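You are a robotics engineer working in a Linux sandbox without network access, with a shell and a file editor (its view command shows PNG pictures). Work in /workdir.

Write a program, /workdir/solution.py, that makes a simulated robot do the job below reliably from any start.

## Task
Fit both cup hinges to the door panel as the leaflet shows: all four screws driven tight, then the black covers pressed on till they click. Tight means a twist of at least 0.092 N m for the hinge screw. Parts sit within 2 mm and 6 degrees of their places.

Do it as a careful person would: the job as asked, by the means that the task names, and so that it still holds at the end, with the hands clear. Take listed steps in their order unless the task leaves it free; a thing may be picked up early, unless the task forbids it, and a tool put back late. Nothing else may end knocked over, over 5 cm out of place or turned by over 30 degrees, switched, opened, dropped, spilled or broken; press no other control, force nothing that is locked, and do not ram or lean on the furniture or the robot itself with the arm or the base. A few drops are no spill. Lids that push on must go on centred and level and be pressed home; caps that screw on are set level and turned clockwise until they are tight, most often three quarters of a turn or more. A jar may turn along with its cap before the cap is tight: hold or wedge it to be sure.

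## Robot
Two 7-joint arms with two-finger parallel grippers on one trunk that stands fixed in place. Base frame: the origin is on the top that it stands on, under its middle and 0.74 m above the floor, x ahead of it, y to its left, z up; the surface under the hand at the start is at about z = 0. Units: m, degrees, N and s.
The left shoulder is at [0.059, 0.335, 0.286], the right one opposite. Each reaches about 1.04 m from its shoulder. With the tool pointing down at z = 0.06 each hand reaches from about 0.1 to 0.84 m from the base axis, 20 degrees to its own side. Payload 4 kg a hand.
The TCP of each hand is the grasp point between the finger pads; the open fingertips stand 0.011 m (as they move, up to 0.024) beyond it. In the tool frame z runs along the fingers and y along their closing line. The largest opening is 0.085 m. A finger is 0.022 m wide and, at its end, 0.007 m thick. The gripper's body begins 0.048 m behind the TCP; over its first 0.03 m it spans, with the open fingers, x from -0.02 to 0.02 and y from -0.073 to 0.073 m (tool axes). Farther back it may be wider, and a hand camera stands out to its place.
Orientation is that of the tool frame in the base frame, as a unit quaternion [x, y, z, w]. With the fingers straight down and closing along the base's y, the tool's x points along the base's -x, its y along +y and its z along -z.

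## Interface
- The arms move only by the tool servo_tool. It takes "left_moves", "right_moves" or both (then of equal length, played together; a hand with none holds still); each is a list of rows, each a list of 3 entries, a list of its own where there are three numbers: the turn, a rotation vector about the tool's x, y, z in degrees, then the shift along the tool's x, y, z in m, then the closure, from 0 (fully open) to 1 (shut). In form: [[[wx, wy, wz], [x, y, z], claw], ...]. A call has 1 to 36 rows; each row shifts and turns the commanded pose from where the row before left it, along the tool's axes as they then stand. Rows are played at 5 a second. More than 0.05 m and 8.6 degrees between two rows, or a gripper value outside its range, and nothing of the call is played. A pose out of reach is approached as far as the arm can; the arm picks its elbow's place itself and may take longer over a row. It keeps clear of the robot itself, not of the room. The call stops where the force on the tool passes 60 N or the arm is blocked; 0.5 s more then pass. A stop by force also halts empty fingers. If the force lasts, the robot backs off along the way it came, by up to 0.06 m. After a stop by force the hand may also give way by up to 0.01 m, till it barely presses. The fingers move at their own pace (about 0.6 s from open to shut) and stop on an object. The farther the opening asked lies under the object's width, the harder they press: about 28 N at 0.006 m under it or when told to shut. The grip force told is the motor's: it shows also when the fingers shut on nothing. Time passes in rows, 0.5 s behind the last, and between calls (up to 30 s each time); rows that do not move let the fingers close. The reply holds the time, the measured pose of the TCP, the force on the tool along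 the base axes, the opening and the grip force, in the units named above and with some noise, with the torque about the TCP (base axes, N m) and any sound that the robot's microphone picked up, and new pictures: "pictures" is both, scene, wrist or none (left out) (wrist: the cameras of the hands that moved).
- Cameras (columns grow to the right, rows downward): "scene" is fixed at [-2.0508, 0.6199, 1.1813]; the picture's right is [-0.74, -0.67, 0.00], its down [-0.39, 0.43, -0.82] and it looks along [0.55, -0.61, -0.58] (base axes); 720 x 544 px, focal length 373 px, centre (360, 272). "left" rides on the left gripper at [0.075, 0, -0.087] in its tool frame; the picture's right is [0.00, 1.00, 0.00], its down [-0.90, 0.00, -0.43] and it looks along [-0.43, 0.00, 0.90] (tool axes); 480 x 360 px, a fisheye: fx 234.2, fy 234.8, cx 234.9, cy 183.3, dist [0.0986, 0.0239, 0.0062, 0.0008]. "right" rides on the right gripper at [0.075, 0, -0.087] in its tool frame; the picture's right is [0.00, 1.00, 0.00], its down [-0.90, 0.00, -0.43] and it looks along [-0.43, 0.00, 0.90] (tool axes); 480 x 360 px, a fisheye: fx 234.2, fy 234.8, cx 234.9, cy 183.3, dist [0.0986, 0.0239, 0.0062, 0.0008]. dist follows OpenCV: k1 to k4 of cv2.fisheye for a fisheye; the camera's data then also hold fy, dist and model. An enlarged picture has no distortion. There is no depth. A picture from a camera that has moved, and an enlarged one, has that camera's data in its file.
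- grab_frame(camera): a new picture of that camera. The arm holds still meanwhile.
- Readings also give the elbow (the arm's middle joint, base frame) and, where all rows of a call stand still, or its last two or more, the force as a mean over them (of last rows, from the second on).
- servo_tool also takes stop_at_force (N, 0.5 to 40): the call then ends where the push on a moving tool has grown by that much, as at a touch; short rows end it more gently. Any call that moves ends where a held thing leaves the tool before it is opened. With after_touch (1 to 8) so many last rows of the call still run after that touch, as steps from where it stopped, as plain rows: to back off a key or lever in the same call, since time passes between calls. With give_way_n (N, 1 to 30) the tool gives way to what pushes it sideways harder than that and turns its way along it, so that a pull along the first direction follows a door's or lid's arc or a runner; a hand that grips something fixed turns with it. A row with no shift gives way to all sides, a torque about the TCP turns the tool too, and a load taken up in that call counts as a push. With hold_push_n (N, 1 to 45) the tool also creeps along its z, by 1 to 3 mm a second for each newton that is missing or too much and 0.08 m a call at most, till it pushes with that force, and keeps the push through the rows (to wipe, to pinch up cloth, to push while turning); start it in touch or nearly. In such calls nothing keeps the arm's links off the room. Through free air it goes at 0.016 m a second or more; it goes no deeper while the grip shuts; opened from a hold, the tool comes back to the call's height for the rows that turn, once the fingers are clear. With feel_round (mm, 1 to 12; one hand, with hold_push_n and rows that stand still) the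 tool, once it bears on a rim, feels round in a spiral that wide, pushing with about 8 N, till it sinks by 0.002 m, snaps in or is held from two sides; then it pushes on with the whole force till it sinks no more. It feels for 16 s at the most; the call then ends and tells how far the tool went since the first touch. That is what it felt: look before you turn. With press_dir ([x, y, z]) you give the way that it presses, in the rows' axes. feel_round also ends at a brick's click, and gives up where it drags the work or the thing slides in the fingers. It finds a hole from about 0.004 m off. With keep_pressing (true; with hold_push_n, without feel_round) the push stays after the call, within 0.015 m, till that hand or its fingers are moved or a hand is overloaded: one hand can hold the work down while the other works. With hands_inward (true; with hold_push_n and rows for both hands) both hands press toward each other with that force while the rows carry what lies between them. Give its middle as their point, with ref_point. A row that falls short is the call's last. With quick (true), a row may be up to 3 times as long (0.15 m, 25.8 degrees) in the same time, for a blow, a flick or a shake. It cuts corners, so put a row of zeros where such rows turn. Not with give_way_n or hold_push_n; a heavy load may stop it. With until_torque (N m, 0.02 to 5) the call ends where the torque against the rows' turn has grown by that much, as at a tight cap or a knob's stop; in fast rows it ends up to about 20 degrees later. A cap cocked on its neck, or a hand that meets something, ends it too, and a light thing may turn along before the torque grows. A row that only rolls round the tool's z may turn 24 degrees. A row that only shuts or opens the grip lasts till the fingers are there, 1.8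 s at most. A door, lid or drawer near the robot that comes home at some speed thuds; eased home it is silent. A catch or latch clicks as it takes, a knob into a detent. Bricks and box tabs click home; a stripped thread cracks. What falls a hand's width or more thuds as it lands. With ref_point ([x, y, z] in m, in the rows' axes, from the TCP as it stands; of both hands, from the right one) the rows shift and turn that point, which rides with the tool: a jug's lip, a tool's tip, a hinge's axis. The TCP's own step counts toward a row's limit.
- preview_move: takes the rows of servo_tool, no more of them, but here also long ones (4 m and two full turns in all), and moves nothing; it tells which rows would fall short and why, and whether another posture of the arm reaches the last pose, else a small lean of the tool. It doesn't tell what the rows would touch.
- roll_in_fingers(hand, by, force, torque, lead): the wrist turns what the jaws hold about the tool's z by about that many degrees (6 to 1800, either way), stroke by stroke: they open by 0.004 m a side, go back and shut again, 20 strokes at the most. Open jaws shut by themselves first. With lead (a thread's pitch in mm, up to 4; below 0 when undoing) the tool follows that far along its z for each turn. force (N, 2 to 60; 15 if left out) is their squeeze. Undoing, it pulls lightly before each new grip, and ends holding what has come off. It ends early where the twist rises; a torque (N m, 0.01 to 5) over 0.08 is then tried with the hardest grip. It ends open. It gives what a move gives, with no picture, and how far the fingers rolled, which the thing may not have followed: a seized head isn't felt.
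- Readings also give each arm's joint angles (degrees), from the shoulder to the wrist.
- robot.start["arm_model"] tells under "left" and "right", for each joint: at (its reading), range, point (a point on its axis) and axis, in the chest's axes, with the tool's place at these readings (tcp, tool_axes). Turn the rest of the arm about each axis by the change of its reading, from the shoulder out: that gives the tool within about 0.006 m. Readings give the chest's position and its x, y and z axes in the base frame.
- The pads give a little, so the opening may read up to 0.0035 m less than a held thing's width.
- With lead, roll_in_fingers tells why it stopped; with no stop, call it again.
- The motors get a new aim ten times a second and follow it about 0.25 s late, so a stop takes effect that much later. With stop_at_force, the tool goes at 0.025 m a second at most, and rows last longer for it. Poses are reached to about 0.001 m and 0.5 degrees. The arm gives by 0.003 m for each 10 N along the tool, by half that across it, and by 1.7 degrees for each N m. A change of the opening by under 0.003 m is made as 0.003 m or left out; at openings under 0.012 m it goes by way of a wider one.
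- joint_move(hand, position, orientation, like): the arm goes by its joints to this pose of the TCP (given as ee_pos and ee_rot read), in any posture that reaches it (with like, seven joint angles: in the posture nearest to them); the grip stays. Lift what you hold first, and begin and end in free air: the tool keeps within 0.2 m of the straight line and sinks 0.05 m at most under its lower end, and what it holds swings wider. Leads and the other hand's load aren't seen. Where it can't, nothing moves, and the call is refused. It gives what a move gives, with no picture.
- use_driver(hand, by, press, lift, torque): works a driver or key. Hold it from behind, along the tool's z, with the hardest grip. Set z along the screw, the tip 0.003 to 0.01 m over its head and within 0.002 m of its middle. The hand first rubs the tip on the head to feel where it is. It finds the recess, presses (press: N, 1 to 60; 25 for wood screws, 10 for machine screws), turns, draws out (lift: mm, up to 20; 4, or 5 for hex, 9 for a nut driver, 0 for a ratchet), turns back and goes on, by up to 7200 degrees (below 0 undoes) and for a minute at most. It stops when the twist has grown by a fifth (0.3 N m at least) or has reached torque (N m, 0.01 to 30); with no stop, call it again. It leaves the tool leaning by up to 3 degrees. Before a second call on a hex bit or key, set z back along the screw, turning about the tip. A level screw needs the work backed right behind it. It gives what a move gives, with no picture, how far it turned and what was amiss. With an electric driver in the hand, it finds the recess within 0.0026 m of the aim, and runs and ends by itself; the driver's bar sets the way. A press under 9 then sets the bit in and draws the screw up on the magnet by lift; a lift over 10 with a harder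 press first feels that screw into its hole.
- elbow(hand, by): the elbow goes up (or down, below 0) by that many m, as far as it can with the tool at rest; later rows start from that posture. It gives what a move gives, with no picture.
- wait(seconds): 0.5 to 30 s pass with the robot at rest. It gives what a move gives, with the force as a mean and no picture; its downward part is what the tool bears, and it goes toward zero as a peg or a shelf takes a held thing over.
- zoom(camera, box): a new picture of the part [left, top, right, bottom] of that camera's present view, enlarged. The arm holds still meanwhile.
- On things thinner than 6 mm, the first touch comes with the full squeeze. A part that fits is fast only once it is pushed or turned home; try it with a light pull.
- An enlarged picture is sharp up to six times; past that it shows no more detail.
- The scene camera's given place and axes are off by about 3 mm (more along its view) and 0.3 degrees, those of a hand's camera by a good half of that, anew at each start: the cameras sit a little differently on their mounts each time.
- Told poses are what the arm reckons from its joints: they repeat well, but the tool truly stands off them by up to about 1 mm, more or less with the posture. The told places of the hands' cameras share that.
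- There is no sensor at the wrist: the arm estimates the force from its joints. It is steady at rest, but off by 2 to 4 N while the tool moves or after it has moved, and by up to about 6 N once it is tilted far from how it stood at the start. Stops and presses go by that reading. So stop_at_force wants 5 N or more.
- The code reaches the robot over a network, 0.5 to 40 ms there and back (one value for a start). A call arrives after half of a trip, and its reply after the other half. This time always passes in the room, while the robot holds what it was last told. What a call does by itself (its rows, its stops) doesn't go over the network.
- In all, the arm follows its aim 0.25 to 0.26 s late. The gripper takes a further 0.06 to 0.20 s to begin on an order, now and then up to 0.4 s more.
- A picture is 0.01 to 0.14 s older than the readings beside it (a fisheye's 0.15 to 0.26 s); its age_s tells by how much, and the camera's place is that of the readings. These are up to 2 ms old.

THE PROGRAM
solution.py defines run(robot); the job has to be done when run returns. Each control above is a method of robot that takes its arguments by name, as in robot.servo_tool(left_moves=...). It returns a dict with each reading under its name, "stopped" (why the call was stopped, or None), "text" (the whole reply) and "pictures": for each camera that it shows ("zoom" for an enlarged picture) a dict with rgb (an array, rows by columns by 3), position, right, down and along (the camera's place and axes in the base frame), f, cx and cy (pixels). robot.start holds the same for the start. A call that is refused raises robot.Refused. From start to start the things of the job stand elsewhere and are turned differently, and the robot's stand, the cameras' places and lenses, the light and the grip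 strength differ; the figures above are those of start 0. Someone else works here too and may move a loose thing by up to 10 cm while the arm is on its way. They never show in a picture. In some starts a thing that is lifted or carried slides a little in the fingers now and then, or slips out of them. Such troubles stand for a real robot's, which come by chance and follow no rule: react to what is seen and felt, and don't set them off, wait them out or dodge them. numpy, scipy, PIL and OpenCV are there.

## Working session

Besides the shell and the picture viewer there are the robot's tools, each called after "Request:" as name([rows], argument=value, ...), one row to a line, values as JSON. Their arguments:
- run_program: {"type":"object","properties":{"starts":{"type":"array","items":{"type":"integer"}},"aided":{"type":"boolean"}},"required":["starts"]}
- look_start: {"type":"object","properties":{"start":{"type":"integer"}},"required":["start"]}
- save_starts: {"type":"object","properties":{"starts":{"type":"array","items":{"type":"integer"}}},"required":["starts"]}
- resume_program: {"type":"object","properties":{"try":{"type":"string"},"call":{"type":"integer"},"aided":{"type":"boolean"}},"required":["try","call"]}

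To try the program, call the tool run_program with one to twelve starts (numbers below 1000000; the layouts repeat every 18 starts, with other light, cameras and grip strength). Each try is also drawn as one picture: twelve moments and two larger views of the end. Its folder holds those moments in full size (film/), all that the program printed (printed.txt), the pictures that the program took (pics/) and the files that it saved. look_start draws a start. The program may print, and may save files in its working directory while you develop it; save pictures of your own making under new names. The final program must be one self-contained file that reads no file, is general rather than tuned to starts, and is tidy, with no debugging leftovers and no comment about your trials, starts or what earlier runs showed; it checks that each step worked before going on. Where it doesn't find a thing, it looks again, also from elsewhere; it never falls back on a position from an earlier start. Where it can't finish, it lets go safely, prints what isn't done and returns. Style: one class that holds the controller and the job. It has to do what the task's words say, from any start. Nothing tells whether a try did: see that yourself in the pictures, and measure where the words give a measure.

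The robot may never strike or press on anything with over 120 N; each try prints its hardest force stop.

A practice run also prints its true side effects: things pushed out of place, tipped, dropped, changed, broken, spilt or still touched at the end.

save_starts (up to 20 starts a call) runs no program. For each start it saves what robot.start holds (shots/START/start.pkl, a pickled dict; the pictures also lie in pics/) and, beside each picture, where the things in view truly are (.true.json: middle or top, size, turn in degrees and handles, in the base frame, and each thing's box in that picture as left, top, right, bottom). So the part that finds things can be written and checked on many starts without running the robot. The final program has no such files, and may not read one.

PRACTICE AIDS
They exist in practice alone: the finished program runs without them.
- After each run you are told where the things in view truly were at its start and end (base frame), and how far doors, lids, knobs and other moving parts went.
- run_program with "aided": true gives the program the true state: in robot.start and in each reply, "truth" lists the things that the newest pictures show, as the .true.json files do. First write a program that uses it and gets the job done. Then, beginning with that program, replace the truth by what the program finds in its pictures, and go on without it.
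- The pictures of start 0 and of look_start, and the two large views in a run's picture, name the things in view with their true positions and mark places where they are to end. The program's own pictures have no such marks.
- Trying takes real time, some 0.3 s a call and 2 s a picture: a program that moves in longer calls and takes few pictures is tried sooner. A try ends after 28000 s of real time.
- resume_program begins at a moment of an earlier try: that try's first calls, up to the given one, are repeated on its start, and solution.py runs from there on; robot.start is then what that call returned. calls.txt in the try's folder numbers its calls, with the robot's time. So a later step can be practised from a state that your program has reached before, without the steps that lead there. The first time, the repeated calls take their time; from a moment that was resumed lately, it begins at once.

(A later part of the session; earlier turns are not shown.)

```bash
cd /workdir && cat src/a_geometry.py src/b_camera.py src/c_shapes.py
```

```text
"""Fits two cup hinges, four screws and two covers to a door panel."""
from functools import lru_cache
from itertools import product
from types import SimpleNamespace

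import cv2
import numpy as np
from scipy import ndimage, optimize, spatial
from scipy.spatial.transform import Rotation

HANDS = ('left', 'right')
SIDE = {'left': 1.0, 'right': -1.0}
UP = np.array([0.0, 0.0, 1.0])
MM = 0.001


class Item(SimpleNamespace):
    """A plain record that equals only itself."""
    __eq__, __ne__, __hash__ = object.__eq__, object.__ne__, object.__hash__


class Trouble(Exception):
    """A step went wrong; it may be tried again."""


# ---------------------------------------------------------------- geometry

def unit(v):
    return v / np.maximum(np.linalg.norm(v, axis=-1, keepdims=True), 1e-12)


def wrap(angle):
    return (angle + 180.0) % 360.0 - 180.0


def heading(v):
    return np.degrees(np.arctan2(v[..., 1], v[..., 0]))


def direction(angle):
    return np.array([np.cos(np.radians(angle)), np.sin(np.radians(angle)), 0.0])


def placed(position=(0, 0, 0), yaw=0.0, pitch=0.0, roll=0.0):
    """The 4 x 4 frame at a position, turned about z, then its own y, then its own x."""
    frame = np.eye(4)
    frame[:3, :3] = Rotation.from_euler('ZYX', [yaw, pitch, roll], degrees=True).as_matrix()
    frame[:3, 3] = position
    return frame


def inverse(frame):
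    return np.linalg.inv(frame)


def apply(frame, points):
    return np.asarray(points) @ frame[:3, :3].T + frame[:3, 3]


def shifted(frame, shift):
    return placed(shift) @ frame


def turned(frame, yaw):
    """The frame turned about the upright line through its origin."""
    return placed(frame[:3, 3], yaw) @ shifted(frame, -frame[:3, 3])


def difference(first, second):
    """The distance and the angle between two frames."""
    step = inverse(first) @ second
    return np.linalg.norm(step[:3, 3]), np.degrees(Rotation.from_matrix(step[:3, :3]).magnitude())


def alike(first, second, distance, angle):
    """Whether two frames differ by less than a distance and an angle."""
    return max(np.divide(difference(first, second), (distance, angle))) < 1


def between(first, second, step, turn=7.5):
    """Frames in even steps from after the first up to the second."""
    distance, angle = difference(first, second)
    twist = Rotation.from_matrix(second[:3, :3] @ first[:3, :3].T).as_rotvec()
    parts = np.linspace(0, 1, int(max(distance / step, angle / turn)) + 2)[1:, None]
    frames = first + parts[..., None] * (second - first)
    frames[:, :3, :3] = Rotation.from_rotvec(parts * twist).as_matrix() @ first[:3, :3]
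    return list(frames)


def tool_frames(poses):
    """Frames of tool poses (x, y, z, yaw, pitch). At zero yaw and pitch the fingers point down
    and close along y, and the camera is on the -x side; a positive pitch lifts the camera."""
    poses = np.asarray(poses, float)
    yaw, pitch = np.radians(poses[..., 3]), np.radians(poses[..., 4])
    cy, sy, cp, sp = np.cos(yaw), np.sin(yaw), np.cos(pitch), np.sin(pitch)
    frames = np.zeros(poses.shape[:-1] + (4, 4))
    frames[..., :3, 0] = np.stack([-cy * cp, -sy * cp, sp], -1)
    frames[..., :3, 1] = np.stack([-sy, cy, 0 * cy], -1)
    frames[..., :3, 2] = np.stack([-cy * sp, -sy * sp, -cp], -1)
    frames[..., :3, 3] = poses[..., :3]
    frames[..., 3, 3] = 1
    return frames


def tool_pose(frame):
    """The pose (x, y, z, yaw, pitch) nearest to a tool frame."""
    yaw = heading(frame[:3, 1]) - 90
    pitch = np.degrees(np.arctan2(frame[2, 0], -frame[2, 2]))
    return np.array([*frame[:3, 3], wrap(yaw), pitch])


# ---------------------------------------------------------------- arm model

def arm_model(start, hand):
    told, chest = start['arm_model'][hand], np.array(start['chest position'])
    axes = np.array(start['chest axes'])
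    tool = np.eye(4)
    tool[:3, :3] = (np.array(told['tool_axes']) @ axes).T
    tool[:3, 3] = np.array(told['tcp']) @ axes + chest
    points = np.array(told['point']) @ axes + chest
    lengths = np.linalg.norm(np.diff([*points[1::2], tool[:3, 3]], axis=0), axis=1)
    return Item(at=np.radians(told['at']), limits=np.radians(told['range']), points=points, tool=tool,
                axes=unit(np.array(told['axis']) @ axes), shoulder=points[1], lengths=lengths)


def forward(arm, joints):
    """Tool frames, Jacobians and joint places for rows of joint angles."""
    turn, shift = np.tile(np.eye(3), (len(joints), 1, 1)), np.zeros((len(joints), 3))
    places, axes = [], []
    for point, axis, angle in zip(arm.points, arm.axes, (joints - arm.at).T):
        places.append(turn @ point + shift)
        axes.append(turn @ axis)
        cross = np.cross(np.eye(3), axis)
        angle = angle[:, None, None]
        turn = turn @ (np.eye(3) + np.sin(angle) * cross + (1 - np.cos(angle)) * (cross @ cross))
        shift = places[-1] - turn @ point
    frames = np.tile(np.eye(4), (len(joints), 1, 1))
    frames[:, :3, :3] = turn @ arm.tool[:3, :3]
    frames[:, :3, 3] = turn @ arm.tool[:3, 3] + shift
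    places, axes = np.stack(places, 1), np.stack(axes, 1)
    sweep = np.cross(axes, frames[:, None, :3, 3] - places)
    return frames, np.concatenate([sweep, axes], 2).transpose(0, 2, 1), places


def follow(arm, joints, frames):
    """Predicts how the servo takes the arm along paths (path, step, 4, 4).
    Gives the joint angles, the joint places and the miss at every step."""
    angles, places, misses = [], [], []
    for aim in frames.transpose(1, 0, 2, 3):
        for _ in range(2):
            now, jacobian, place = forward(arm, joints)
            twist = 0.5 * np.cross(now[:, :3, :3], aim[:, :3, :3], axis=1).sum(2)
            error = np.concatenate([aim[:, :3, 3] - now[:, :3, 3], twist], 1)
            square = jacobian @ jacobian.transpose(0, 2, 1) + 1e-4 * np.eye(6)
            step = jacobian.transpose(0, 2, 1) @ np.linalg.solve(square, error[..., None])
            joints = joints + np.clip(step[..., 0], -0.5, 0.5)
        angles.append(joints)
        places.append(place)
        misses.append(np.linalg.norm(error[:, :3], axis=1))
    return np.stack(angles, 1), np.stack(places, 1), np.stack(misses, 1)


# ---------------------------------------------------------------- pictures

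def lens_pixels(lens, slopes):
    """Pixels at which a camera shows the directions (x / z, y / z)."""
    if lens.dist is not None:
        radius = np.maximum(np.linalg.norm(slopes, axis=-1, keepdims=True), 1e-9)
        angle = np.arctan(radius)
        slopes = slopes * angle * np.polyval([*lens.dist[::-1], 1], angle ** 2) / radius
    return slopes * lens.focus + lens.centre


def project(view, points):
    local = (points - view.frame[:3, 3]) @ view.frame[:3, :3]
    return lens_pixels(view, local[..., :2] / np.maximum(local[..., 2:], 1e-4))


def told_camera(picture):
    frame = placed(picture['position'])
    frame[:3, :3] = np.array([picture['right'], picture['down'], picture['along']]).T
    return frame


def as_view(picture, frame, in_front=()):
    """A picture with its lens and the frame of its camera. The pixels that the models in front,
    given as (model, frame), take up are marked as blind."""
    view = Item(rgb=np.ascontiguousarray(picture['rgb'], np.uint8), frame=frame,
                focus=np.array([picture['f'], picture.get('fy', picture['f'])]),
                centre=np.array([picture['cx'], picture['cy']]), dist=picture.get('dist'), fields={})
    view.blind = np.zeros(view.rgb.shape[:2], np.uint8)
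    for model, place in in_front:
        for corners in model.corners:
            pixels = np.clip(project(view, apply(place, corners)), -2e4, 2e4)
            cv2.fillConvexPoly(view.blind, cv2.convexHull(pixels.astype(np.int32)), 1)
    view.blind = cv2.dilate(view.blind, np.ones((11, 11), np.uint8))
    return view

# ---------------------------------------------------------------- shapes (sizes in mm)

def rectangle(length, width, x=0.0, y=0.0):
    return np.array([[-1, -1], [1, -1], [1, 1], [-1, 1]]) * [length / 2, width / 2] + [x, y]


def circle(diameter, x=0.0, y=0.0, corners=32):
    angles = np.arange(corners) * 2 * np.pi / corners
    return np.stack([np.cos(angles), np.sin(angles)], 1) * diameter / 2 + [x, y]


def bevelled(length, width, bevel, x=0.0):
    return np.vstack([rectangle(length, width - 2 * bevel, x), rectangle(length - 2 * bevel, width, x)])


def at_height(outline, z):
    return np.column_stack([outline, np.full(len(outline), z)]) * MM


def solid(*layers):
    """The convex body round layers (outline, z): its faces, and its edges with their two normals."""
    corners = np.vstack([at_height(*layer) for layer in layers])
    hull = spatial.ConvexHull(corners)
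    normals = hull.equations[:, :3]
    edges = [(*corners[np.delete(face, k)], normals[i], normals[j], normals[i] @ normals[j] < 0.8)
             for i, face in enumerate(hull.simplices) for k, j in enumerate(hull.neighbors[i])
             if j > i and normals[i] @ normals[j] < 0.9999]
    return Item(faces=np.unique(hull.equations.round(7), axis=0), edges=edges, weight=1.0, corners=corners)


def prism(outline, bottom, top):
    return solid((outline, bottom), (outline, top))


def loop(corners, normal=UP, weight=1.0):
    """A closed line, seen from the side that the normal points to."""
    edges = [(a, b, normal, normal, True) for a, b in zip(corners, np.roll(corners, 1, 0))]
    return Item(faces=None, edges=edges, weight=weight)


def line(outline, z, weight=1.0):
    """A closed line on an upward face, such as the rim of a hole."""
    return loop(at_height(outline, z), UP, weight)


def sheet(width, foot, top, normal=UP):
    """The rim of a standing rectangle whose lower and upper edges run along y at (x, z)."""
    return loop(np.array([[x, side * width / 2, z] for (x, z), side in
                          ((foot, -1), (foot, 1), (top, 1), (top, -1))]) * MM, normal)


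def thread(diameter, bottom, top, pitch, weight):
    """The ridges of a thread, as far as they face the eye."""
    turns = np.arange(0, (top - bottom) / pitch, 1 / 12)
    normals = np.array([direction(360 * turn) for turn in turns])
    corners = (normals * diameter / 2 + UP * (bottom + pitch * turns[:, None])) * MM
    edges = [(a, b, n, m, True) for a, b, n, m in zip(corners, corners[1:], normals, normals[1:])]
    return Item(faces=None, edges=edges, weight=weight)


def facets(diameter, bottom, top, weight):
    """Lines up a round wall, for the edges between its flats."""
    normals = [direction(angle) for angle in range(0, 360, 20)]
    edges = [(*[(n * diameter / 2 + UP * z) * MM for z in (bottom, top)], n, n, True) for n in normals]
    return Item(faces=None, edges=edges, weight=weight)


def shape(spacing, *pieces, boxes=(), name='', share=0.7, **traits):
    """A model: points along all edges of the pieces to match, and boxes to keep clear of."""
    samples, solids = [], [piece for piece in pieces if piece.faces is not None]
    for piece in pieces:
        for a, b, first, second, sharp in piece.edges:
            count = int(np.ceil(np.linalg.norm(b - a) / (spacing * MM)))
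            samples += [(a + (b - a) * (k + 0.5) / count, (b - a) / count, first, second, sharp,
                         piece.weight) for k in range(count)]
    points, steps, first, second, sharp, weights = map(np.array, zip(*samples))
    return Item(points=points, steps=steps, normals=(first, second), sharp=sharp, weights=weights,
                bodies=[piece.faces for piece in solids], corners=[piece.corners for piece in solids],
                middle=(points.min(0) + points.max(0)) / 2, name=name, share=share, **traits,
                boxes=extents(*boxes) or [(piece.corners.min(0), piece.corners.max(0)) for piece in solids])


def lying(model, pitch, middle, **traits):
    """The same part at rest on another side, with its middle over the origin and in its level."""
    rest = placed(pitch=pitch)
    centre, lowest = apply(rest, np.array(middle) * MM), apply(rest, model.points)[:, 2].min()
    rest[:3, 3] = -centre[0], -centre[1], -lowest
    return Item(**{**vars(model), 'rest': rest, 'level': centre[2] - lowest, 'coarse': model, **traits})


def extents(*ranges):
    """Boxes, as their low and high corners, from their ranges in x, y and z."""
    return [np.reshape(numbers, (3, 2)).T * MM for numbers in ranges]


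def room(*ranges):
    """A model that is only kept clear of."""
    return Item(name='', boxes=extents(*ranges))


def pad_end(opening):
    """How far the fingertips stand beyond the TCP; they swing on links."""
    return np.sqrt((57.49 * MM) ** 2 - (opening / 2 - 5.5 * MM) ** 2) - 33 * MM


@lru_cache(None)
def fingers(millimetres):
    """The model of both finger pads, in the tool's frame, at an opening."""
    end, angles = pad_end(millimetres * MM) / MM, np.radians(np.linspace(0, 90, 5))
    profile = [(side * (6.5 + 4.5 * np.cos(angle)), end - 4.5 + 4.5 * np.sin(angle))
               for side in (-1, 1) for angle in angles] + [(-11, end - 37.5), (11, end - 37.5)]
    return shape(1, *[solid(*[([(x, side * (millimetres / 2 + y)) for y in layer], z) for x, z in profile])
                      for side in (-1, 1) for layer in ((0.15, 1.75), (1.75, 6.85))])


PANEL_TOP, CUP_FLOOR = 18 * MM, 6.5 * MM
CUPS = [(77.5, -85.0), (77.5, 85.0)]
FLANGE_X, HOLES_Y, POST_X = -9.5, (-22.5, 22.5), 10.0
PANEL = shape(2, prism(rectangle(200, 300), 0, 18), *[line(circle(35.4, x, y), 18, 2) for x, y in CUPS],
              *[line(circle(4.3, x + FLANGE_X, y + dy, 16), 18, 4) for x, y in CUPS for dy in HOLES_Y],
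              name='panel')

# A loose thing has its frame at rest on a support. It is searched for in a level over that support,
# with a grain and in turns; a picture of its size shows it, and from an agreement of sure on it counts.
FOOT = [prism(circle(34.9), 0, 11.5), prism(rectangle(17, 59.8, FLANGE_X), 11.5, 13.1),
        *[line(circle(5.7, FLANGE_X, y, 16), 13.1, 3) for y in HOLES_Y]]
POST = bevelled(12.7, 16.9, 0.75, POST_X)
SPOTS = [loop(np.insert(circle(7.5, 0, z, 16), 0, 3.65, axis=1) * MM, direction(180)) for z in (40, 60.5)]
HINGE = shape(1, *FOOT, *SPOTS, solid((POST, 20), (POST, 74.3), (rectangle(11.2, 15.4, POST_X), 75)),
              name='hinge', rest=np.eye(4), level=13 * MM, grain=0.7 * MM, turns=range(0, 360, 6),
              size=0.055, sure=0.27, coarse=shape(1, *FOOT))
COVER = shape(1, solid((rectangle(23, 66), 0), (rectangle(23, 66), 8.5), (rectangle(20, 63), 10)),
              name='cover', rest=np.eye(4), level=8 * MM, grain=0.7 * MM, turns=range(-90, 90, 5),
              size=0.05, sure=0.27)
SCREW = shape(0.4, solid((circle(8.9), -2.1), (circle(8.9), 0.8), (circle(7.1), 2.1)), line(circle(6.0), 2.1),
              solid((circle(4.6), -2.1), (circle(4.6), -13.3), (circle(3.8), -14.4)),
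              thread(4.8, -13.3, -3.1, 0.5, 0.25), facets(8.95, -2.1, 0.8, 0.5),
              name='screw', rest=placed((6 * MM, 0, 4.4 * MM), pitch=79), level=4 * MM, grain=0.15 * MM,
              turns=range(0, 360, 10), size=0.026, sure=0.08, share=1)

CROSS = np.array([[x * a - y * b, x * b + y * a] for a, b in ((1, 0), (0, 1), (-1, 0), (0, -1))
                  for x, y in ((6, -1.1), (6, 1.1), (1.1, 1.1))])
DRIVER = shape(1.5, solid((bevelled(38, 38, 2), 86), (bevelled(42, 42, 2.5), 88.5),
                          (bevelled(42, 42, 2.5), 217.5), (bevelled(37, 37, 2), 220)), line(CROSS, 220, 3),
               *[sheet(28, (21 * side, 96), (21 * side, 186), np.array([side, 0, 0])) for side in (-1, 1)],
               solid((circle(1), 0), (circle(5), 6), (circle(5), 16)), prism(circle(6.2), 16, 86),
               name='driver', rest=placed(UP * 6 * MM), level=0.226, grain=0.6 * MM, turns=range(-45, 46, 5),
               size=0.07, sure=0.13)
BLOCK = shape(2, prism(rectangle(105, 70), 0, 70), line(circle(11), 70, 3),
              name='tool block', rest=np.eye(4), level=0.07, grain=MM, turns=range(-45, 46, 5), size=0.085, sure=0.2)

# Until it is screwed down, a hinge hangs on its flange and leans in the cup.
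LEAN = placed((-MM, 0, 11.5 * MM), pitch=3) @ placed((MM, 0, -11.5 * MM))
STANDING, DRIVEN, SCREW_TIP = placed(UP * 13.3 * MM), placed(UP * 3.7 * MM), -UP * 14.4 * MM

SCREW_BLOCK = shape(4, line(rectangle(40, 136), 16), *[line(circle(5, 0, y, 6), 16) for y in (-48, -16, 16, 48)],
                    boxes=[(-21, 21, -69, 69, 0, 16)])
LEAFLET = shape(12, sheet(420, (0, 0), (0, 327)), boxes=[(-2, 200, -213, 213, 0, 329)])
RACK = shape(8, sheet(193, (90, 13), (84, 155)),
             *[line(rectangle(5, length, 54 - 36 * k), 52) for k, length in enumerate((188, 188, 117, 117, 117))],
             boxes=[(-110, 110, -63, 63, 0, 53), (12, 60, -98, 98, 0, 53), (80, 95, -101, 101, 0, 157)])
HAND_TOOLS = room((-190, 30, 58, 102, 0, 33))
WALL = room((0, 500, -2000, 2000, 0, 1500))
UNSEEN = room((-500, 1500, -2000, 0, 0, 268))
UPPER_ARM = room(*[(-a, a, -b, b, 230, 750) for a, b in ((82, 34), (34, 82), (62, 62))])
STAND = room((-1000, 1500, -2000, 2000, -100, 0), (-120, 74, -30, 30, 82, 102), (-42, 42, -33, 33, 0, 82),
             (-16, 16, -16, 16, 0, 900),
             *[(x - a, x + a, y - b, y + b, 0, top) for x, y, top in ((0, 0, 50), (60, 330, 340), (60, -330, 340))
               for a, b in ((51, 20), (20, 51), (38, 38))])
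```

```bash
cd /workdir && cat src/d_match.py src/e_room.py
```

```text
# ---------------------------------------------------------------- matching models to pictures

def edge_field(rgb, blur):
    """Per pixel, the doubled direction of the colour gradient as a vector that is about 1 long
    on the crest of any clear edge, whatever its contrast."""
    light = np.log(rgb.astype(np.float32) + 25)
    soft = cv2.GaussianBlur(light, (0, 0), blur) - 0.7 * cv2.GaussianBlur(light, (0, 0), 2 * blur)
    across, along = cv2.Sobel(soft, -1, 1, 0), cv2.Sobel(soft, -1, 0, 1)
    field = np.dstack([(across ** 2 - along ** 2).sum(2), (2 * across * along).sum(2)])
    strength = np.sqrt(np.hypot(field[..., 0], field[..., 1]))
    reach = 2 * int(np.ceil(1.5 * blur)) + 1
    crest = cv2.dilate(strength, np.ones((reach, reach), np.uint8))
    floor = 1.5 * np.median(strength) + 0.12 / blur
    return field / (crest ** 2 + np.float32(floor ** 2))[..., None]


def edges_of(view, blur):
    if blur not in view.fields:
        view.fields[blur] = edge_field(view.rgb, blur) * (1 - view.blind[..., None])
    return view.fields[blur]


def hidden(points, eye, bodies):
    """Which points lie behind one of the convex bodies, seen from the eye."""
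    behind = np.zeros(len(points), bool)
    for faces in bodies:
        outside = points @ faces[:, :3].T + faces[:, 3] + 0.05 * MM
        slope = (eye - points) @ faces[:, :3].T
        crossing = -outside / np.where(np.abs(slope) < 1e-9, 1e-9, slope)
        enter, leave = np.where(slope < 0, crossing, 0).max(1), np.where(slope >= 0, crossing, 1).min(1)
        behind |= np.minimum(leave, 1) > np.maximum(enter, 0)
    return behind


def outline(model, frame, view, others=()):
    """The model's edge points that a view can show; others are (model, frame) in the way."""
    eye = apply(inverse(frame), view.frame[:3, 3])
    first, second = [((eye - model.points) * normal).sum(1) > 0 for normal in model.normals]
    index = np.flatnonzero((first != second) | (first & model.sharp))
    index = index[~hidden(model.points[index], eye, model.bodies)]
    for other, place in others:
        into = inverse(place) @ frame
        index = index[~hidden(apply(into, model.points[index]), apply(into, eye), other.bodies)]
    return model.points[index], model.steps[index], model.weights[index]


def doubled(steps, weights):
    """What edge_field holds on edges that run along the steps, times their length and weight."""
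    x, y = steps[..., 0], steps[..., 1]
    return np.stack([y * y - x * x, -2 * x * y], -1) * (weights / (np.hypot(x, y) + 1e-9))[..., None]


def sample(image, pixels):
    pixels = pixels.astype(np.float32)
    return cv2.remap(image, pixels[..., 0], pixels[..., 1], cv2.INTER_LINEAR)


def in_picture(view, pixels):
    inside = ((pixels > 2) & (pixels < np.array(view.rgb.shape[1::-1]) - 3)).all(-1)
    column, row = np.moveaxis(np.where(inside[..., None], pixels, 0).astype(int), -1, 0)
    return inside & (view.blind[row, column] == 0)


def agreement(model, frame, views, blur, others=(), share=0.7):
    """A function that tells, from 0 to 1, how well the model fits the views near this frame.
    It counts against the fit if less than the given share of the model is in the pictures."""
    seen, total, whole = [], 0.0, 0.0
    for view in views:
        points, steps, weights = outline(model, frame, view, others)
        pixels = project(view, apply(frame, points))
        wanted = doubled(project(view, apply(frame, points + steps)) - pixels, weights)
        shown, lengths = in_picture(view, pixels), np.linalg.norm(wanted, axis=1)
        total, whole = total + lengths[shown].sum(), whole + lengths.sum()
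        if shown.any():
            seen.append((view, points[shown], wanted[shown]))

    def score(at):
        return sum((sample(edges_of(view, blur), project(view, apply(at, points))[None])[0] * wanted).sum()
                   for view, points, wanted in seen) / max(total, share * whole, 1e-9)
    return score


def refine(model, frame, views, freedom='xyZ', axes=np.eye(4), others=(), blurs=(3, 1.5), share=0.7):
    """Slides and turns the model till it fits best. Small letters of freedom shift it along the
    given axes, capitals turn it about them. Gives the frame and the agreement."""
    radius = np.linalg.norm(model.points - model.middle, axis=1).max()
    pixel = np.linalg.norm(apply(frame, model.middle) - views[0].frame[:3, 3]) / views[0].focus[0]
    twists = np.eye(6)[['xyzXYZ'.index(letter) for letter in freedom]].reshape(-1, 2, 3)
    twists = twists @ axes[:3, :3].T * [[pixel], [1.5 * pixel / radius]]

    def moved(amounts):
        shift, turn = np.tensordot(amounts, twists, 1)
        step = np.eye(4)
        step[:3, :3] = cv2.Rodrigues(turn)[0]
        step[:3, 3] = shift + pivot - step[:3, :3] @ pivot
        return step @ frame

    for blur in blurs:
        score, pivot = agreement(model, frame, views, blur, others, share), apply(frame, model.middle)
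        simplex = np.vstack([np.zeros(len(twists)), np.eye(len(twists)) * blur])
        best = optimize.minimize(lambda amounts: -score(moved(amounts)), simplex[0], method='Nelder-Mead',
                                 options=dict(initial_simplex=simplex, xatol=0.1 * blur, fatol=1e-3))
        frame = moved(best.x)
    return frame, -best.fun


def flatten(view, plane, reach, step):
    """The view as a square map of the plane round its origin, and where it has no picture."""
    count = int(reach / step)
    x, y = np.meshgrid(*[np.arange(-count, count + 1) * step] * 2)
    pixels = project(view, apply(plane, np.dstack([x, y, 0 * x])))
    shrink = np.linalg.norm(pixels[count, count + 1] - pixels[count, count])
    rgb = cv2.GaussianBlur(view.rgb, (0, 0), 0.4 * shrink) if shrink > 1.5 else view.rgb
    return sample(rgb, pixels), ~in_picture(view, pixels)


def scan(model, frames, view, plane, reach, step, count):
    """Slides the model, in each of the frames, over the plane by up to reach.
    Gives the best few frames."""
    into = inverse(plane)
    eye = apply(into, view.frame[:3, 3])

    def cast(points):
        return (eye + (points - eye) * (eye[2] / (eye[2] - points[:, 2:])))[:, :2] / step

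    stencils = []
    for frame in frames:
        points, steps, weights = outline(model, frame, view)
        spots = cast(apply(into @ frame, points))
        stencils.append((spots, doubled(cast(apply(into @ frame, points + steps)) - spots, weights)))
    size = int(max(np.abs(spots).max(initial=0) for spots, _ in stencils)) + 2
    rgb, blank = flatten(view, plane, reach + size * step, step)
    field = edge_field(rgb, 1.2)
    field[ndimage.binary_dilation(blank, iterations=4)] = 0
    scores = []
    for spots, wanted in stencils:
        stencil = np.zeros((2 * size + 1, 2 * size + 1, 2), np.float32)
        column, row = (np.rint(spots).astype(int) + size).T
        np.add.at(stencil, (row, column), wanted / (np.linalg.norm(wanted, axis=1).sum() + 1e-9))
        scores.append(cv2.matchTemplate(field, stencil, cv2.TM_CCORR))
    scores = np.array(scores)
    crests = np.argwhere(scores == ndimage.maximum_filter(scores, (5, 9, 9), mode=('wrap', 'nearest', 'nearest')))
    crests = crests[np.argsort(-scores[tuple(crests.T)])[:count]]
    half = scores.shape[1] // 2
    return [shifted(frames[k], plane[:3, :2] @ [column - half, row - half] * step) for k, row, column in crests]


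def best_fit(fits):
    return max(fits, key=lambda fit: fit[1], default=(None, 0.0))


def best_shift(model, frame, shifts, views, freedom, blurs=(3, 1.5), **options):
    """Refines the model from those few of the shifts in which it fits best."""
    score = agreement(model, frame, views, blurs[0], options.get('others', ()), 0)
    guesses = sorted((shifted(frame, shift) for shift in shifts), key=score)[-4:]
    return best_fit(refine(model, guess, views, freedom, blurs=blurs, **options) for guess in guesses)


def footing(model, frame):
    """The frame on its support under a thing at rest."""
    return frame @ inverse(model.rest)


def sightings(model, point, yaw, view, reach, step, count):
    """Frames in which the model, at rest near a point of its support, might be what the view shows."""
    frames = [placed(point, yaw + turn) @ model.rest for turn in model.turns]
    return scan(getattr(model, 'coarse', model), frames, view, placed(point + UP * model.level), reach, step, count)


def match(model, frame, view, reach):
    """The best frame, and its agreement, of a model that is slid and turned on its support."""
    ground = footing(model, frame)
    guesses = sightings(model, ground[:3, 3], heading(ground[:3, 0]), view, reach, model.grain, 6)
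    return best_fit(refine(model, guess, [view], blurs=(2.5, 1.5), share=model.share) for guess in guesses)


def joined(parts, middle, reach):
    """One model of the edges that several (model, frame) have within reach of a middle."""
    points, steps, first, second, sharp, weights = [np.concatenate(column) for column in zip(*[
        (apply(frame, model.points), *[vectors @ frame[:3, :3].T for vectors in (model.steps, *model.normals)],
         model.sharp, model.weights) for model, frame in parts])]
    near = np.linalg.norm((points - middle) * [1, 1, 2], axis=1) < reach
    return Item(points=points[near], steps=steps[near], normals=(first[near], second[near]), sharp=sharp[near],
                weights=weights[near], middle=middle,
                bodies=[faces @ inverse(frame) for model, frame in parts for faces in model.bodies])


def grid(reach, step):
    """Shifts by up to reach, which is given for x, y and z."""
    return np.array(list(product(*[np.arange(-int(limit / step), limit / step + 0.1) * step for limit in reach])))


def sweep(model, frames, views, reach):
    """Slides a wire model over the table in all views at once. Gives its best frame and agreement."""
    shifts, fits = grid(reach, 4 * MM), []
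    for frame in frames:
        points, found, total = shifts[:, None] + apply(frame, model.points), 0.0, 0.0
        for view in views:
            pixels = project(view, points)
            steps = project(view, points + model.steps @ frame[:3, :3].T) - pixels
            shown = in_picture(view, pixels)
            found = found + (sample(edges_of(view, 1.5), pixels) * unit(doubled(steps, shown))).sum((1, 2))
            total = total + shown.sum(1)
        scores = found / (total + 0.2 * total.max() + 1)
        fits.append((shifted(frame, shifts[scores.argmax()]), scores.max()))
    return best_fit(fits)


def orange_handle(frame, views, reach):
    """The frame near a given one in which the driver's handle covers most orange, and how much."""
    shifts = grid((reach, reach, 0), 4 * MM)
    inside = np.vstack([at_height(rectangle(38, 38), z) for z in range(95, 220, 20)])
    points, found, total = shifts[:, None] + apply(frame, inside), 0.0, 0.0
    for view in views:
        red, green, blue = view.rgb.astype(np.float32).transpose(2, 0, 1) + 10
        orange = ((red > 1.6 * green) & (red > 2.4 * blue) & (red > 90)).astype(np.float32)
        pixels = project(view, points)
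        found = found + sample(cv2.blur(orange, (5, 5)), pixels).sum(1)
        total = total + in_picture(view, pixels).sum(1)
    scores = found / (total + len(inside))
    return shifted(frame, shifts[scores.argmax()]), scores.max()


def glitter(view, frame):
    """How much more detail there is inside a screw than in the rest of the picture."""
    soft = cv2.GaussianBlur(np.log(view.rgb.astype(np.float32).mean(2) + 25), (0, 0), 1)
    detail = np.hypot(cv2.Sobel(soft, -1, 1, 0), cv2.Sobel(soft, -1, 0, 1))
    inside = np.vstack([at_height(circle(2, corners=4), z) for z in np.arange(-13, 1, 0.25)])
    return np.median(sample(detail, project(view, apply(frame, inside))[None])) - np.median(detail)


def specks(view, centre, reach, step=0.5 * MM):
    """Places of a screw's size that look unlike all that lies round them, as (point, strength)."""
    rgb, blank = flatten(view, placed(centre), reach, step)
    soft = np.log(cv2.GaussianBlur(rgb, (0, 0), 1.0) + np.float32(25))
    odd = np.full(blank.shape, 0.25, np.float32)
    for shift in np.rint(circle(34 * MM / step, corners=24)).astype(int):
        odd = np.minimum(odd, cv2.absdiff(soft, np.roll(soft, shift, (0, 1))) @ np.float32([1 / 3] * 3))
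    strength = cv2.GaussianBlur(odd, (0, 0), 3 * MM / step)
    strength[ndimage.maximum_filter(blank, int(32 * MM / step), mode='constant', cval=True)] = 0
    crests = np.argwhere((strength == ndimage.maximum_filter(strength, 21)) & (strength > 0.05))
    return [(centre + np.append(crest[::-1] - len(blank) // 2, 0) * step, strength[tuple(crest)]) for crest in crests]


# ---------------------------------------------------------------- room to move

def hand_spheres(opening):
    """Spheres (x, y, z, radius) in the tool's frame that fill the fingers, wrist and camera."""
    half, end = opening / MM / 2, pad_end(opening) / MM
    finger = [(x, half + 3.5, end - back, 3.5) for x in (-7.5, 0, 7.5) for back in (3.5, 11, 19, 27)]
    finger += [(0, half + 8, end - 32, 10), (0, half + 18, end - 48, 15), (0, half / 2 + 8, end - 62, 20),
               (0, half / 2 + 40, -72, 16)]
    body = [(0, 0, -100, 39), (0, 0, -130, 42), (0, 0, -165, 45), (0, 0, -200, 45), (0, 0, -235, 45),
            (0, 0, -270, 46), (0, 0, -310, 50), (82, 0, -102, 25), (50, 0, -125, 25)]
    return np.array(finger + [(x, -y, z, radius) for x, y, z, radius in finger] + body) * MM


def load_spheres(model, hold):
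    """Points all over a held thing's boxes, as spheres in the tool's frame."""
    points = [point for low, high in model.boxes for point in
              product(*[np.linspace(a, b, int((b - a) / 0.025) + 2) for a, b in zip(low, high)])]
    return np.column_stack([apply(hold, points), np.zeros(len(points))])


def carried(frames, spheres):
    """The spheres of a tool at each of its frames."""
    centres = spheres[:, :3] @ frames[..., :3, :3].swapaxes(-1, -2) + frames[..., None, :3, 3]
    return np.concatenate([centres, np.broadcast_to(spheres[:, 3:], centres.shape[:-1] + (1,))], -1)


def link_spheres(shoulder, elbow, wrist):
    """Spheres along the upper arm and the forearm."""
    centres = np.stack([a + (b - a) * part for a, b in ((shoulder, elbow), (elbow, wrist))
                        for part in (0.4, 0.6, 0.8, 1.0)], -2)
    return np.concatenate([centres, np.full(centres.shape[:-1] + (1,), 0.048)], -1)


def boxes_of(things):
    return [(shifted(thing.frame, thing.frame[:3, :3] @ (low + high) / 2), (high - low) / 2)
            for thing in things for low, high in thing.model.boxes]


def gaps(spheres, boxes, margin):
    """How far each sphere is from the nearest box; boxes over margin below it don't count."""
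    flat = spheres.reshape(-1, 4)
    result, bottom = np.full(len(flat), 1.0), flat[:, 2] - flat[:, 3] - margin
    for frame, half in boxes:
        near = np.flatnonzero(bottom < frame[2, 3] + np.abs(frame[2, :3]) @ half)
        outside = np.abs((flat[near, :3] - frame[:3, 3]) @ frame[:3, :3]) - half
        distance = np.linalg.norm(np.maximum(outside, 0), axis=1) + np.minimum(outside.max(1, initial=-1), 0)
        result[near] = np.minimum(result[near], distance - flat[near, 3])
    return result.reshape(spheres.shape[:-1])


def screened(point, eye, boxes, margin):
    """Whether one of the boxes, grown by the margin, holds a point or hides it from the eye."""
    bodies = [np.column_stack([np.vstack([np.eye(3), -np.eye(3)]), -np.tile(half + margin, 2)]) @ inverse(frame)
              for frame, half in boxes]
    return hidden(point[None], eye, bodies)[0]


def strain(arm, frames, spheres, boxes):
    """The cost of each row of tool frames for an arm with its elbow up: infinite where one of them
    is out of reach or has no room, and high near the limits of the joints."""
    upper, fore, last = arm.lengths
    wrist = frames[..., :3, 3] - last * frames[..., :3, 2]
    reach, along = np.linalg.norm(wrist - arm.shoulder, axis=-1, keepdims=True), unit(wrist - arm.shoulder)
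    foot = np.minimum((upper ** 2 - fore ** 2 + reach ** 2) / (2 * reach), upper)
    elbow = arm.shoulder + along * foot + unit(UP - along * along[..., 2:]) * np.sqrt(upper ** 2 - foot ** 2)
    forearm = np.einsum('...i,...ij', unit(wrist - elbow), frames[..., :3, :3])
    bend, roll, reach = np.degrees(np.arccos(forearm[..., 2])), np.abs(heading(forearm)), reach[..., 0]
    cost = (((reach - 0.5) / 0.22) ** 4 + (np.maximum(roll - 135, 0) / 30) ** 2
            + (np.maximum(np.abs(bend - 62) - 35, 0) / 18) ** 2)
    cost = np.where((reach > 0.26) & (reach < 0.715) & (bend < 120), cost, np.inf).max(1)
    near = np.isfinite(cost)
    spheres = np.concatenate([carried(frames[near], spheres), link_spheres(arm.shoulder, elbow[near], wrist[near])], 2)
    gap = gaps(spheres, boxes + arm.fence, 0).min((1, 2), initial=1)
    cost[near] += np.where(gap < 0, np.inf, 3 * np.maximum(1 - gap / (8 * MM), 0) ** 2)
    return cost


def path(centre, start, goal, height, bend, count):
    """Tool poses from start to goal: up to the height, across, and down again. With bend they go
    round the centre. The first and the last five are on the upright legs."""
    ends = np.array([start, goal])
    ends[:, 2] = np.maximum(ends[:, 2], height)
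    across, offsets = np.linspace(*ends, count + 1), ends[:, :2] - centre[:2]
    if bend:
        radius = np.linspace(*np.linalg.norm(offsets, axis=1), count + 1)
        angle = np.radians(np.linspace(*heading(offsets), count + 1))
        across[:, :2] = centre[:2] + (radius * [np.cos(angle), np.sin(angle)]).T
    return np.vstack([np.linspace(start, ends[0], 6)[:-1], across, np.linspace(ends[1], goal, 6)[1:]])


def route(arm, joints, start, goal, spheres, boxes):
    """The best way between two tool frames that keeps the arm inside its limits and clear of
    the boxes: its frames, its cost and the joint angles at its end. None if there is no way."""
    start, goal = tool_pose(start), tool_pose(goal)
    turn = wrap(goal[3] - start[3])
    for winding in (turn, turn - np.copysign(360, turn)):
        goal[3] = start[3] + winding
        count = int(max(np.linalg.norm(goal[:3] - start[:3]) / 0.025, np.linalg.norm(goal[3:] - start[3:]) / 7.5)) + 1
        poses = np.array([path(arm.shoulder, start, goal, min(start[2], goal[2]) + rise, bend, count)
                          for rise in (0, 0.025, 0.06, 0.12, 0.2, 0.3) for bend in (True, False)])
        frames = tool_frames(poses)
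        angles, places, misses = follow(arm, np.tile(joints, (len(poses), 1)), frames)
        slack = np.degrees(np.minimum(angles - arm.limits[:, 0], arm.limits[:, 1] - angles)).min(2)
        able = (slack >= min(3, slack[0, 0] - 0.5)).all(1) & (misses < 0.01).all(1)
        if not able.any():
            continue
        frames, angles, slack = frames[able], angles[able], slack[able]
        links = link_spheres(arm.shoulder, places[able][..., 3, :], places[able][..., 5, :])
        gap = gaps(np.concatenate([carried(frames, spheres), links], 2), boxes + arm.fence, 0.025).min(2)
        needed = np.concatenate([[min(gap[0, 0] - MM, 0)] * 5, [(12 if count > 1 else 4) * MM] * (count + 1), [0] * 5])
        cost = (np.linalg.norm(np.diff(frames[..., :3, 3], axis=1), axis=2).sum(1)
                + 0.05 * np.abs(np.diff(angles, axis=1)).sum((1, 2))
                + 0.5 * np.maximum(1 - gap[:, 5:-5].min(1) / 0.025, 0)
                + np.maximum(1 - slack[:, 5:].min(1) / 20, 0) ** 2 + 2 * np.maximum(1 - slack[:, -1] / 25, 0) ** 2
                + (angles[:, -1, 2] / 1.5) ** 4)
        cost[(gap < needed).any(1)] = np.inf
        if np.isfinite(cost.min()):
            return Item(frames=frames[cost.argmin()], cost=cost.min(), joints=angles[cost.argmin(), -1])
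    return None


# ---------------------------------------------------------------- ways to hold the parts

def grasp(model, point, yaw, pitch, spot, width, opening, cost, final=True, skew=0):
    """A hold in which a point of the resting part, given from its place on the table, lies at a
    spot of the tool. Only a final one serves to fit the part; the others can set it aside.
    The fingers may come in with a skew, which squeezing turns the part out of."""
    tool, approach = [inverse(model.rest) @ tool_frames([*point, angle, pitch]) @ placed(-np.array(spot))
                      for angle in (yaw, yaw + skew)]
    return Item(approach=approach, hold=inverse(tool), spot=np.array(spot), width=width * MM,
                opening=opening * MM, cost=cost, final=final)


def low_spot(depth, pitch, width, aside=0):
    """The spot of the pads that lies depth over their lowest point: at their end or corner."""
    inset = depth / (abs(np.sin(np.radians(pitch))) + np.cos(np.radians(pitch)))
    return np.array([-np.sign(pitch) * (11 - inset) if pitch else aside, 0, pad_end(width * MM) / MM - inset]) * MM


PITCHES = (0, 20, -20, 40, -35, 60)
HEAD = SCREW.rest[:3, 3]

# A part is approached from and lifted to its hover. In the fingers it is looked at in its details
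# (point, size); it may have slid down by its play, and have moved with its freedom.
vars(HINGE).update(hover=0.065, details=[((0, 0, 0.008), 0.05)], play=0.046, freedom='xyzY', grasps=[
    grasp(HINGE, (POST_X * MM, 0, 0.042), yaw, pitch, (0, 0, 0.01), width, 38, abs(yaw) / 150 + abs(pitch) / 25)
    for yaw, width in ((0, 16.9), (90, 12.7), (-90, 12.7), (180, 16.9)) for pitch in PITCHES])
vars(COVER).update(hover=0.04, details=[((0, 0, 0.006), 0.04)], play=0.008, freedom='xyzY', grasps=[
    grasp(COVER, UP * 5 * MM, yaw, pitch, low_spot(3.5 if pitch else 3, pitch, width), width, width + 19,
          abs(pitch) / 40, width == 66 and not pitch)
    for yaw, width in ((0, 66), (90, 23), (-90, 23), (180, 66)) for pitch in PITCHES])
vars(DRIVER).update(hover=0.09, details=[((0, 0, 0.06), 0.05), ((0, 0, 0.205), 0.04)], play=0.024, freedom='xyzXY',
                    grasps=[grasp(DRIVER, UP * 0.205, yaw, 0, (-2 * MM, 0, 0), 42, 72, 0) for yaw in (0, 180)])
vars(SCREW).update(hover=0.03, details=[(SCREW.middle, 0.02)], play=0.004, freedom='yzX', grasps=[
    *[grasp(SCREW, HEAD, 0, pitch, low_spot(3.9, pitch, 8.9), 8.9, 20, abs(pitch - 62) / 20) for pitch in (54, 62, 70)],
    *[grasp(SCREW, HEAD, yaw, 0, low_spot(3.6, 0, 8.9, aside), 8.9, 18, 0.4, False)
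      for yaw in (0, 180) for aside in (-7, 7)],
    *[grasp(SCREW, HEAD, yaw, pitch, low_spot(3.6, pitch, 8.9), 8.9, 24 if skew else 18,
            abs(pitch) / 40 + abs(skew) / 30, False, skew)
      for yaw in (0, 180) for pitch in PITCHES for skew in (0, -30, 30)],
    *[grasp(SCREW, UP * 3.5 * MM, yaw, pitch, low_spot(3, pitch, 16.5), 16.5, 27, 2 + abs(pitch) / 30, False)
      for yaw in (-90, 90) for pitch in (0, 20, -20)]])


def fallen_hinge(pitch, face):
    """A hinge that has tipped over, so that a face of its post is on top. It is taken by the post."""
    model = lying(HINGE, pitch, (face, 0, 35), size=0.065, hover=0.05)
    post = apply(model.rest, (POST_X * MM, 0, 0.045))
    model.grasps = [grasp(model, post, yaw, lean, low_spot(5, lean, 16.9), 16.9, 34, 0.3 - abs(lean) / 200)
                    for yaw in (0, 180) for lean in (0, 25, -25, 45, -45, 60)]
    return model


HINGES = [HINGE, fallen_hinge(91, 3.65), fallen_hinge(-109.5, 16.35)]
```

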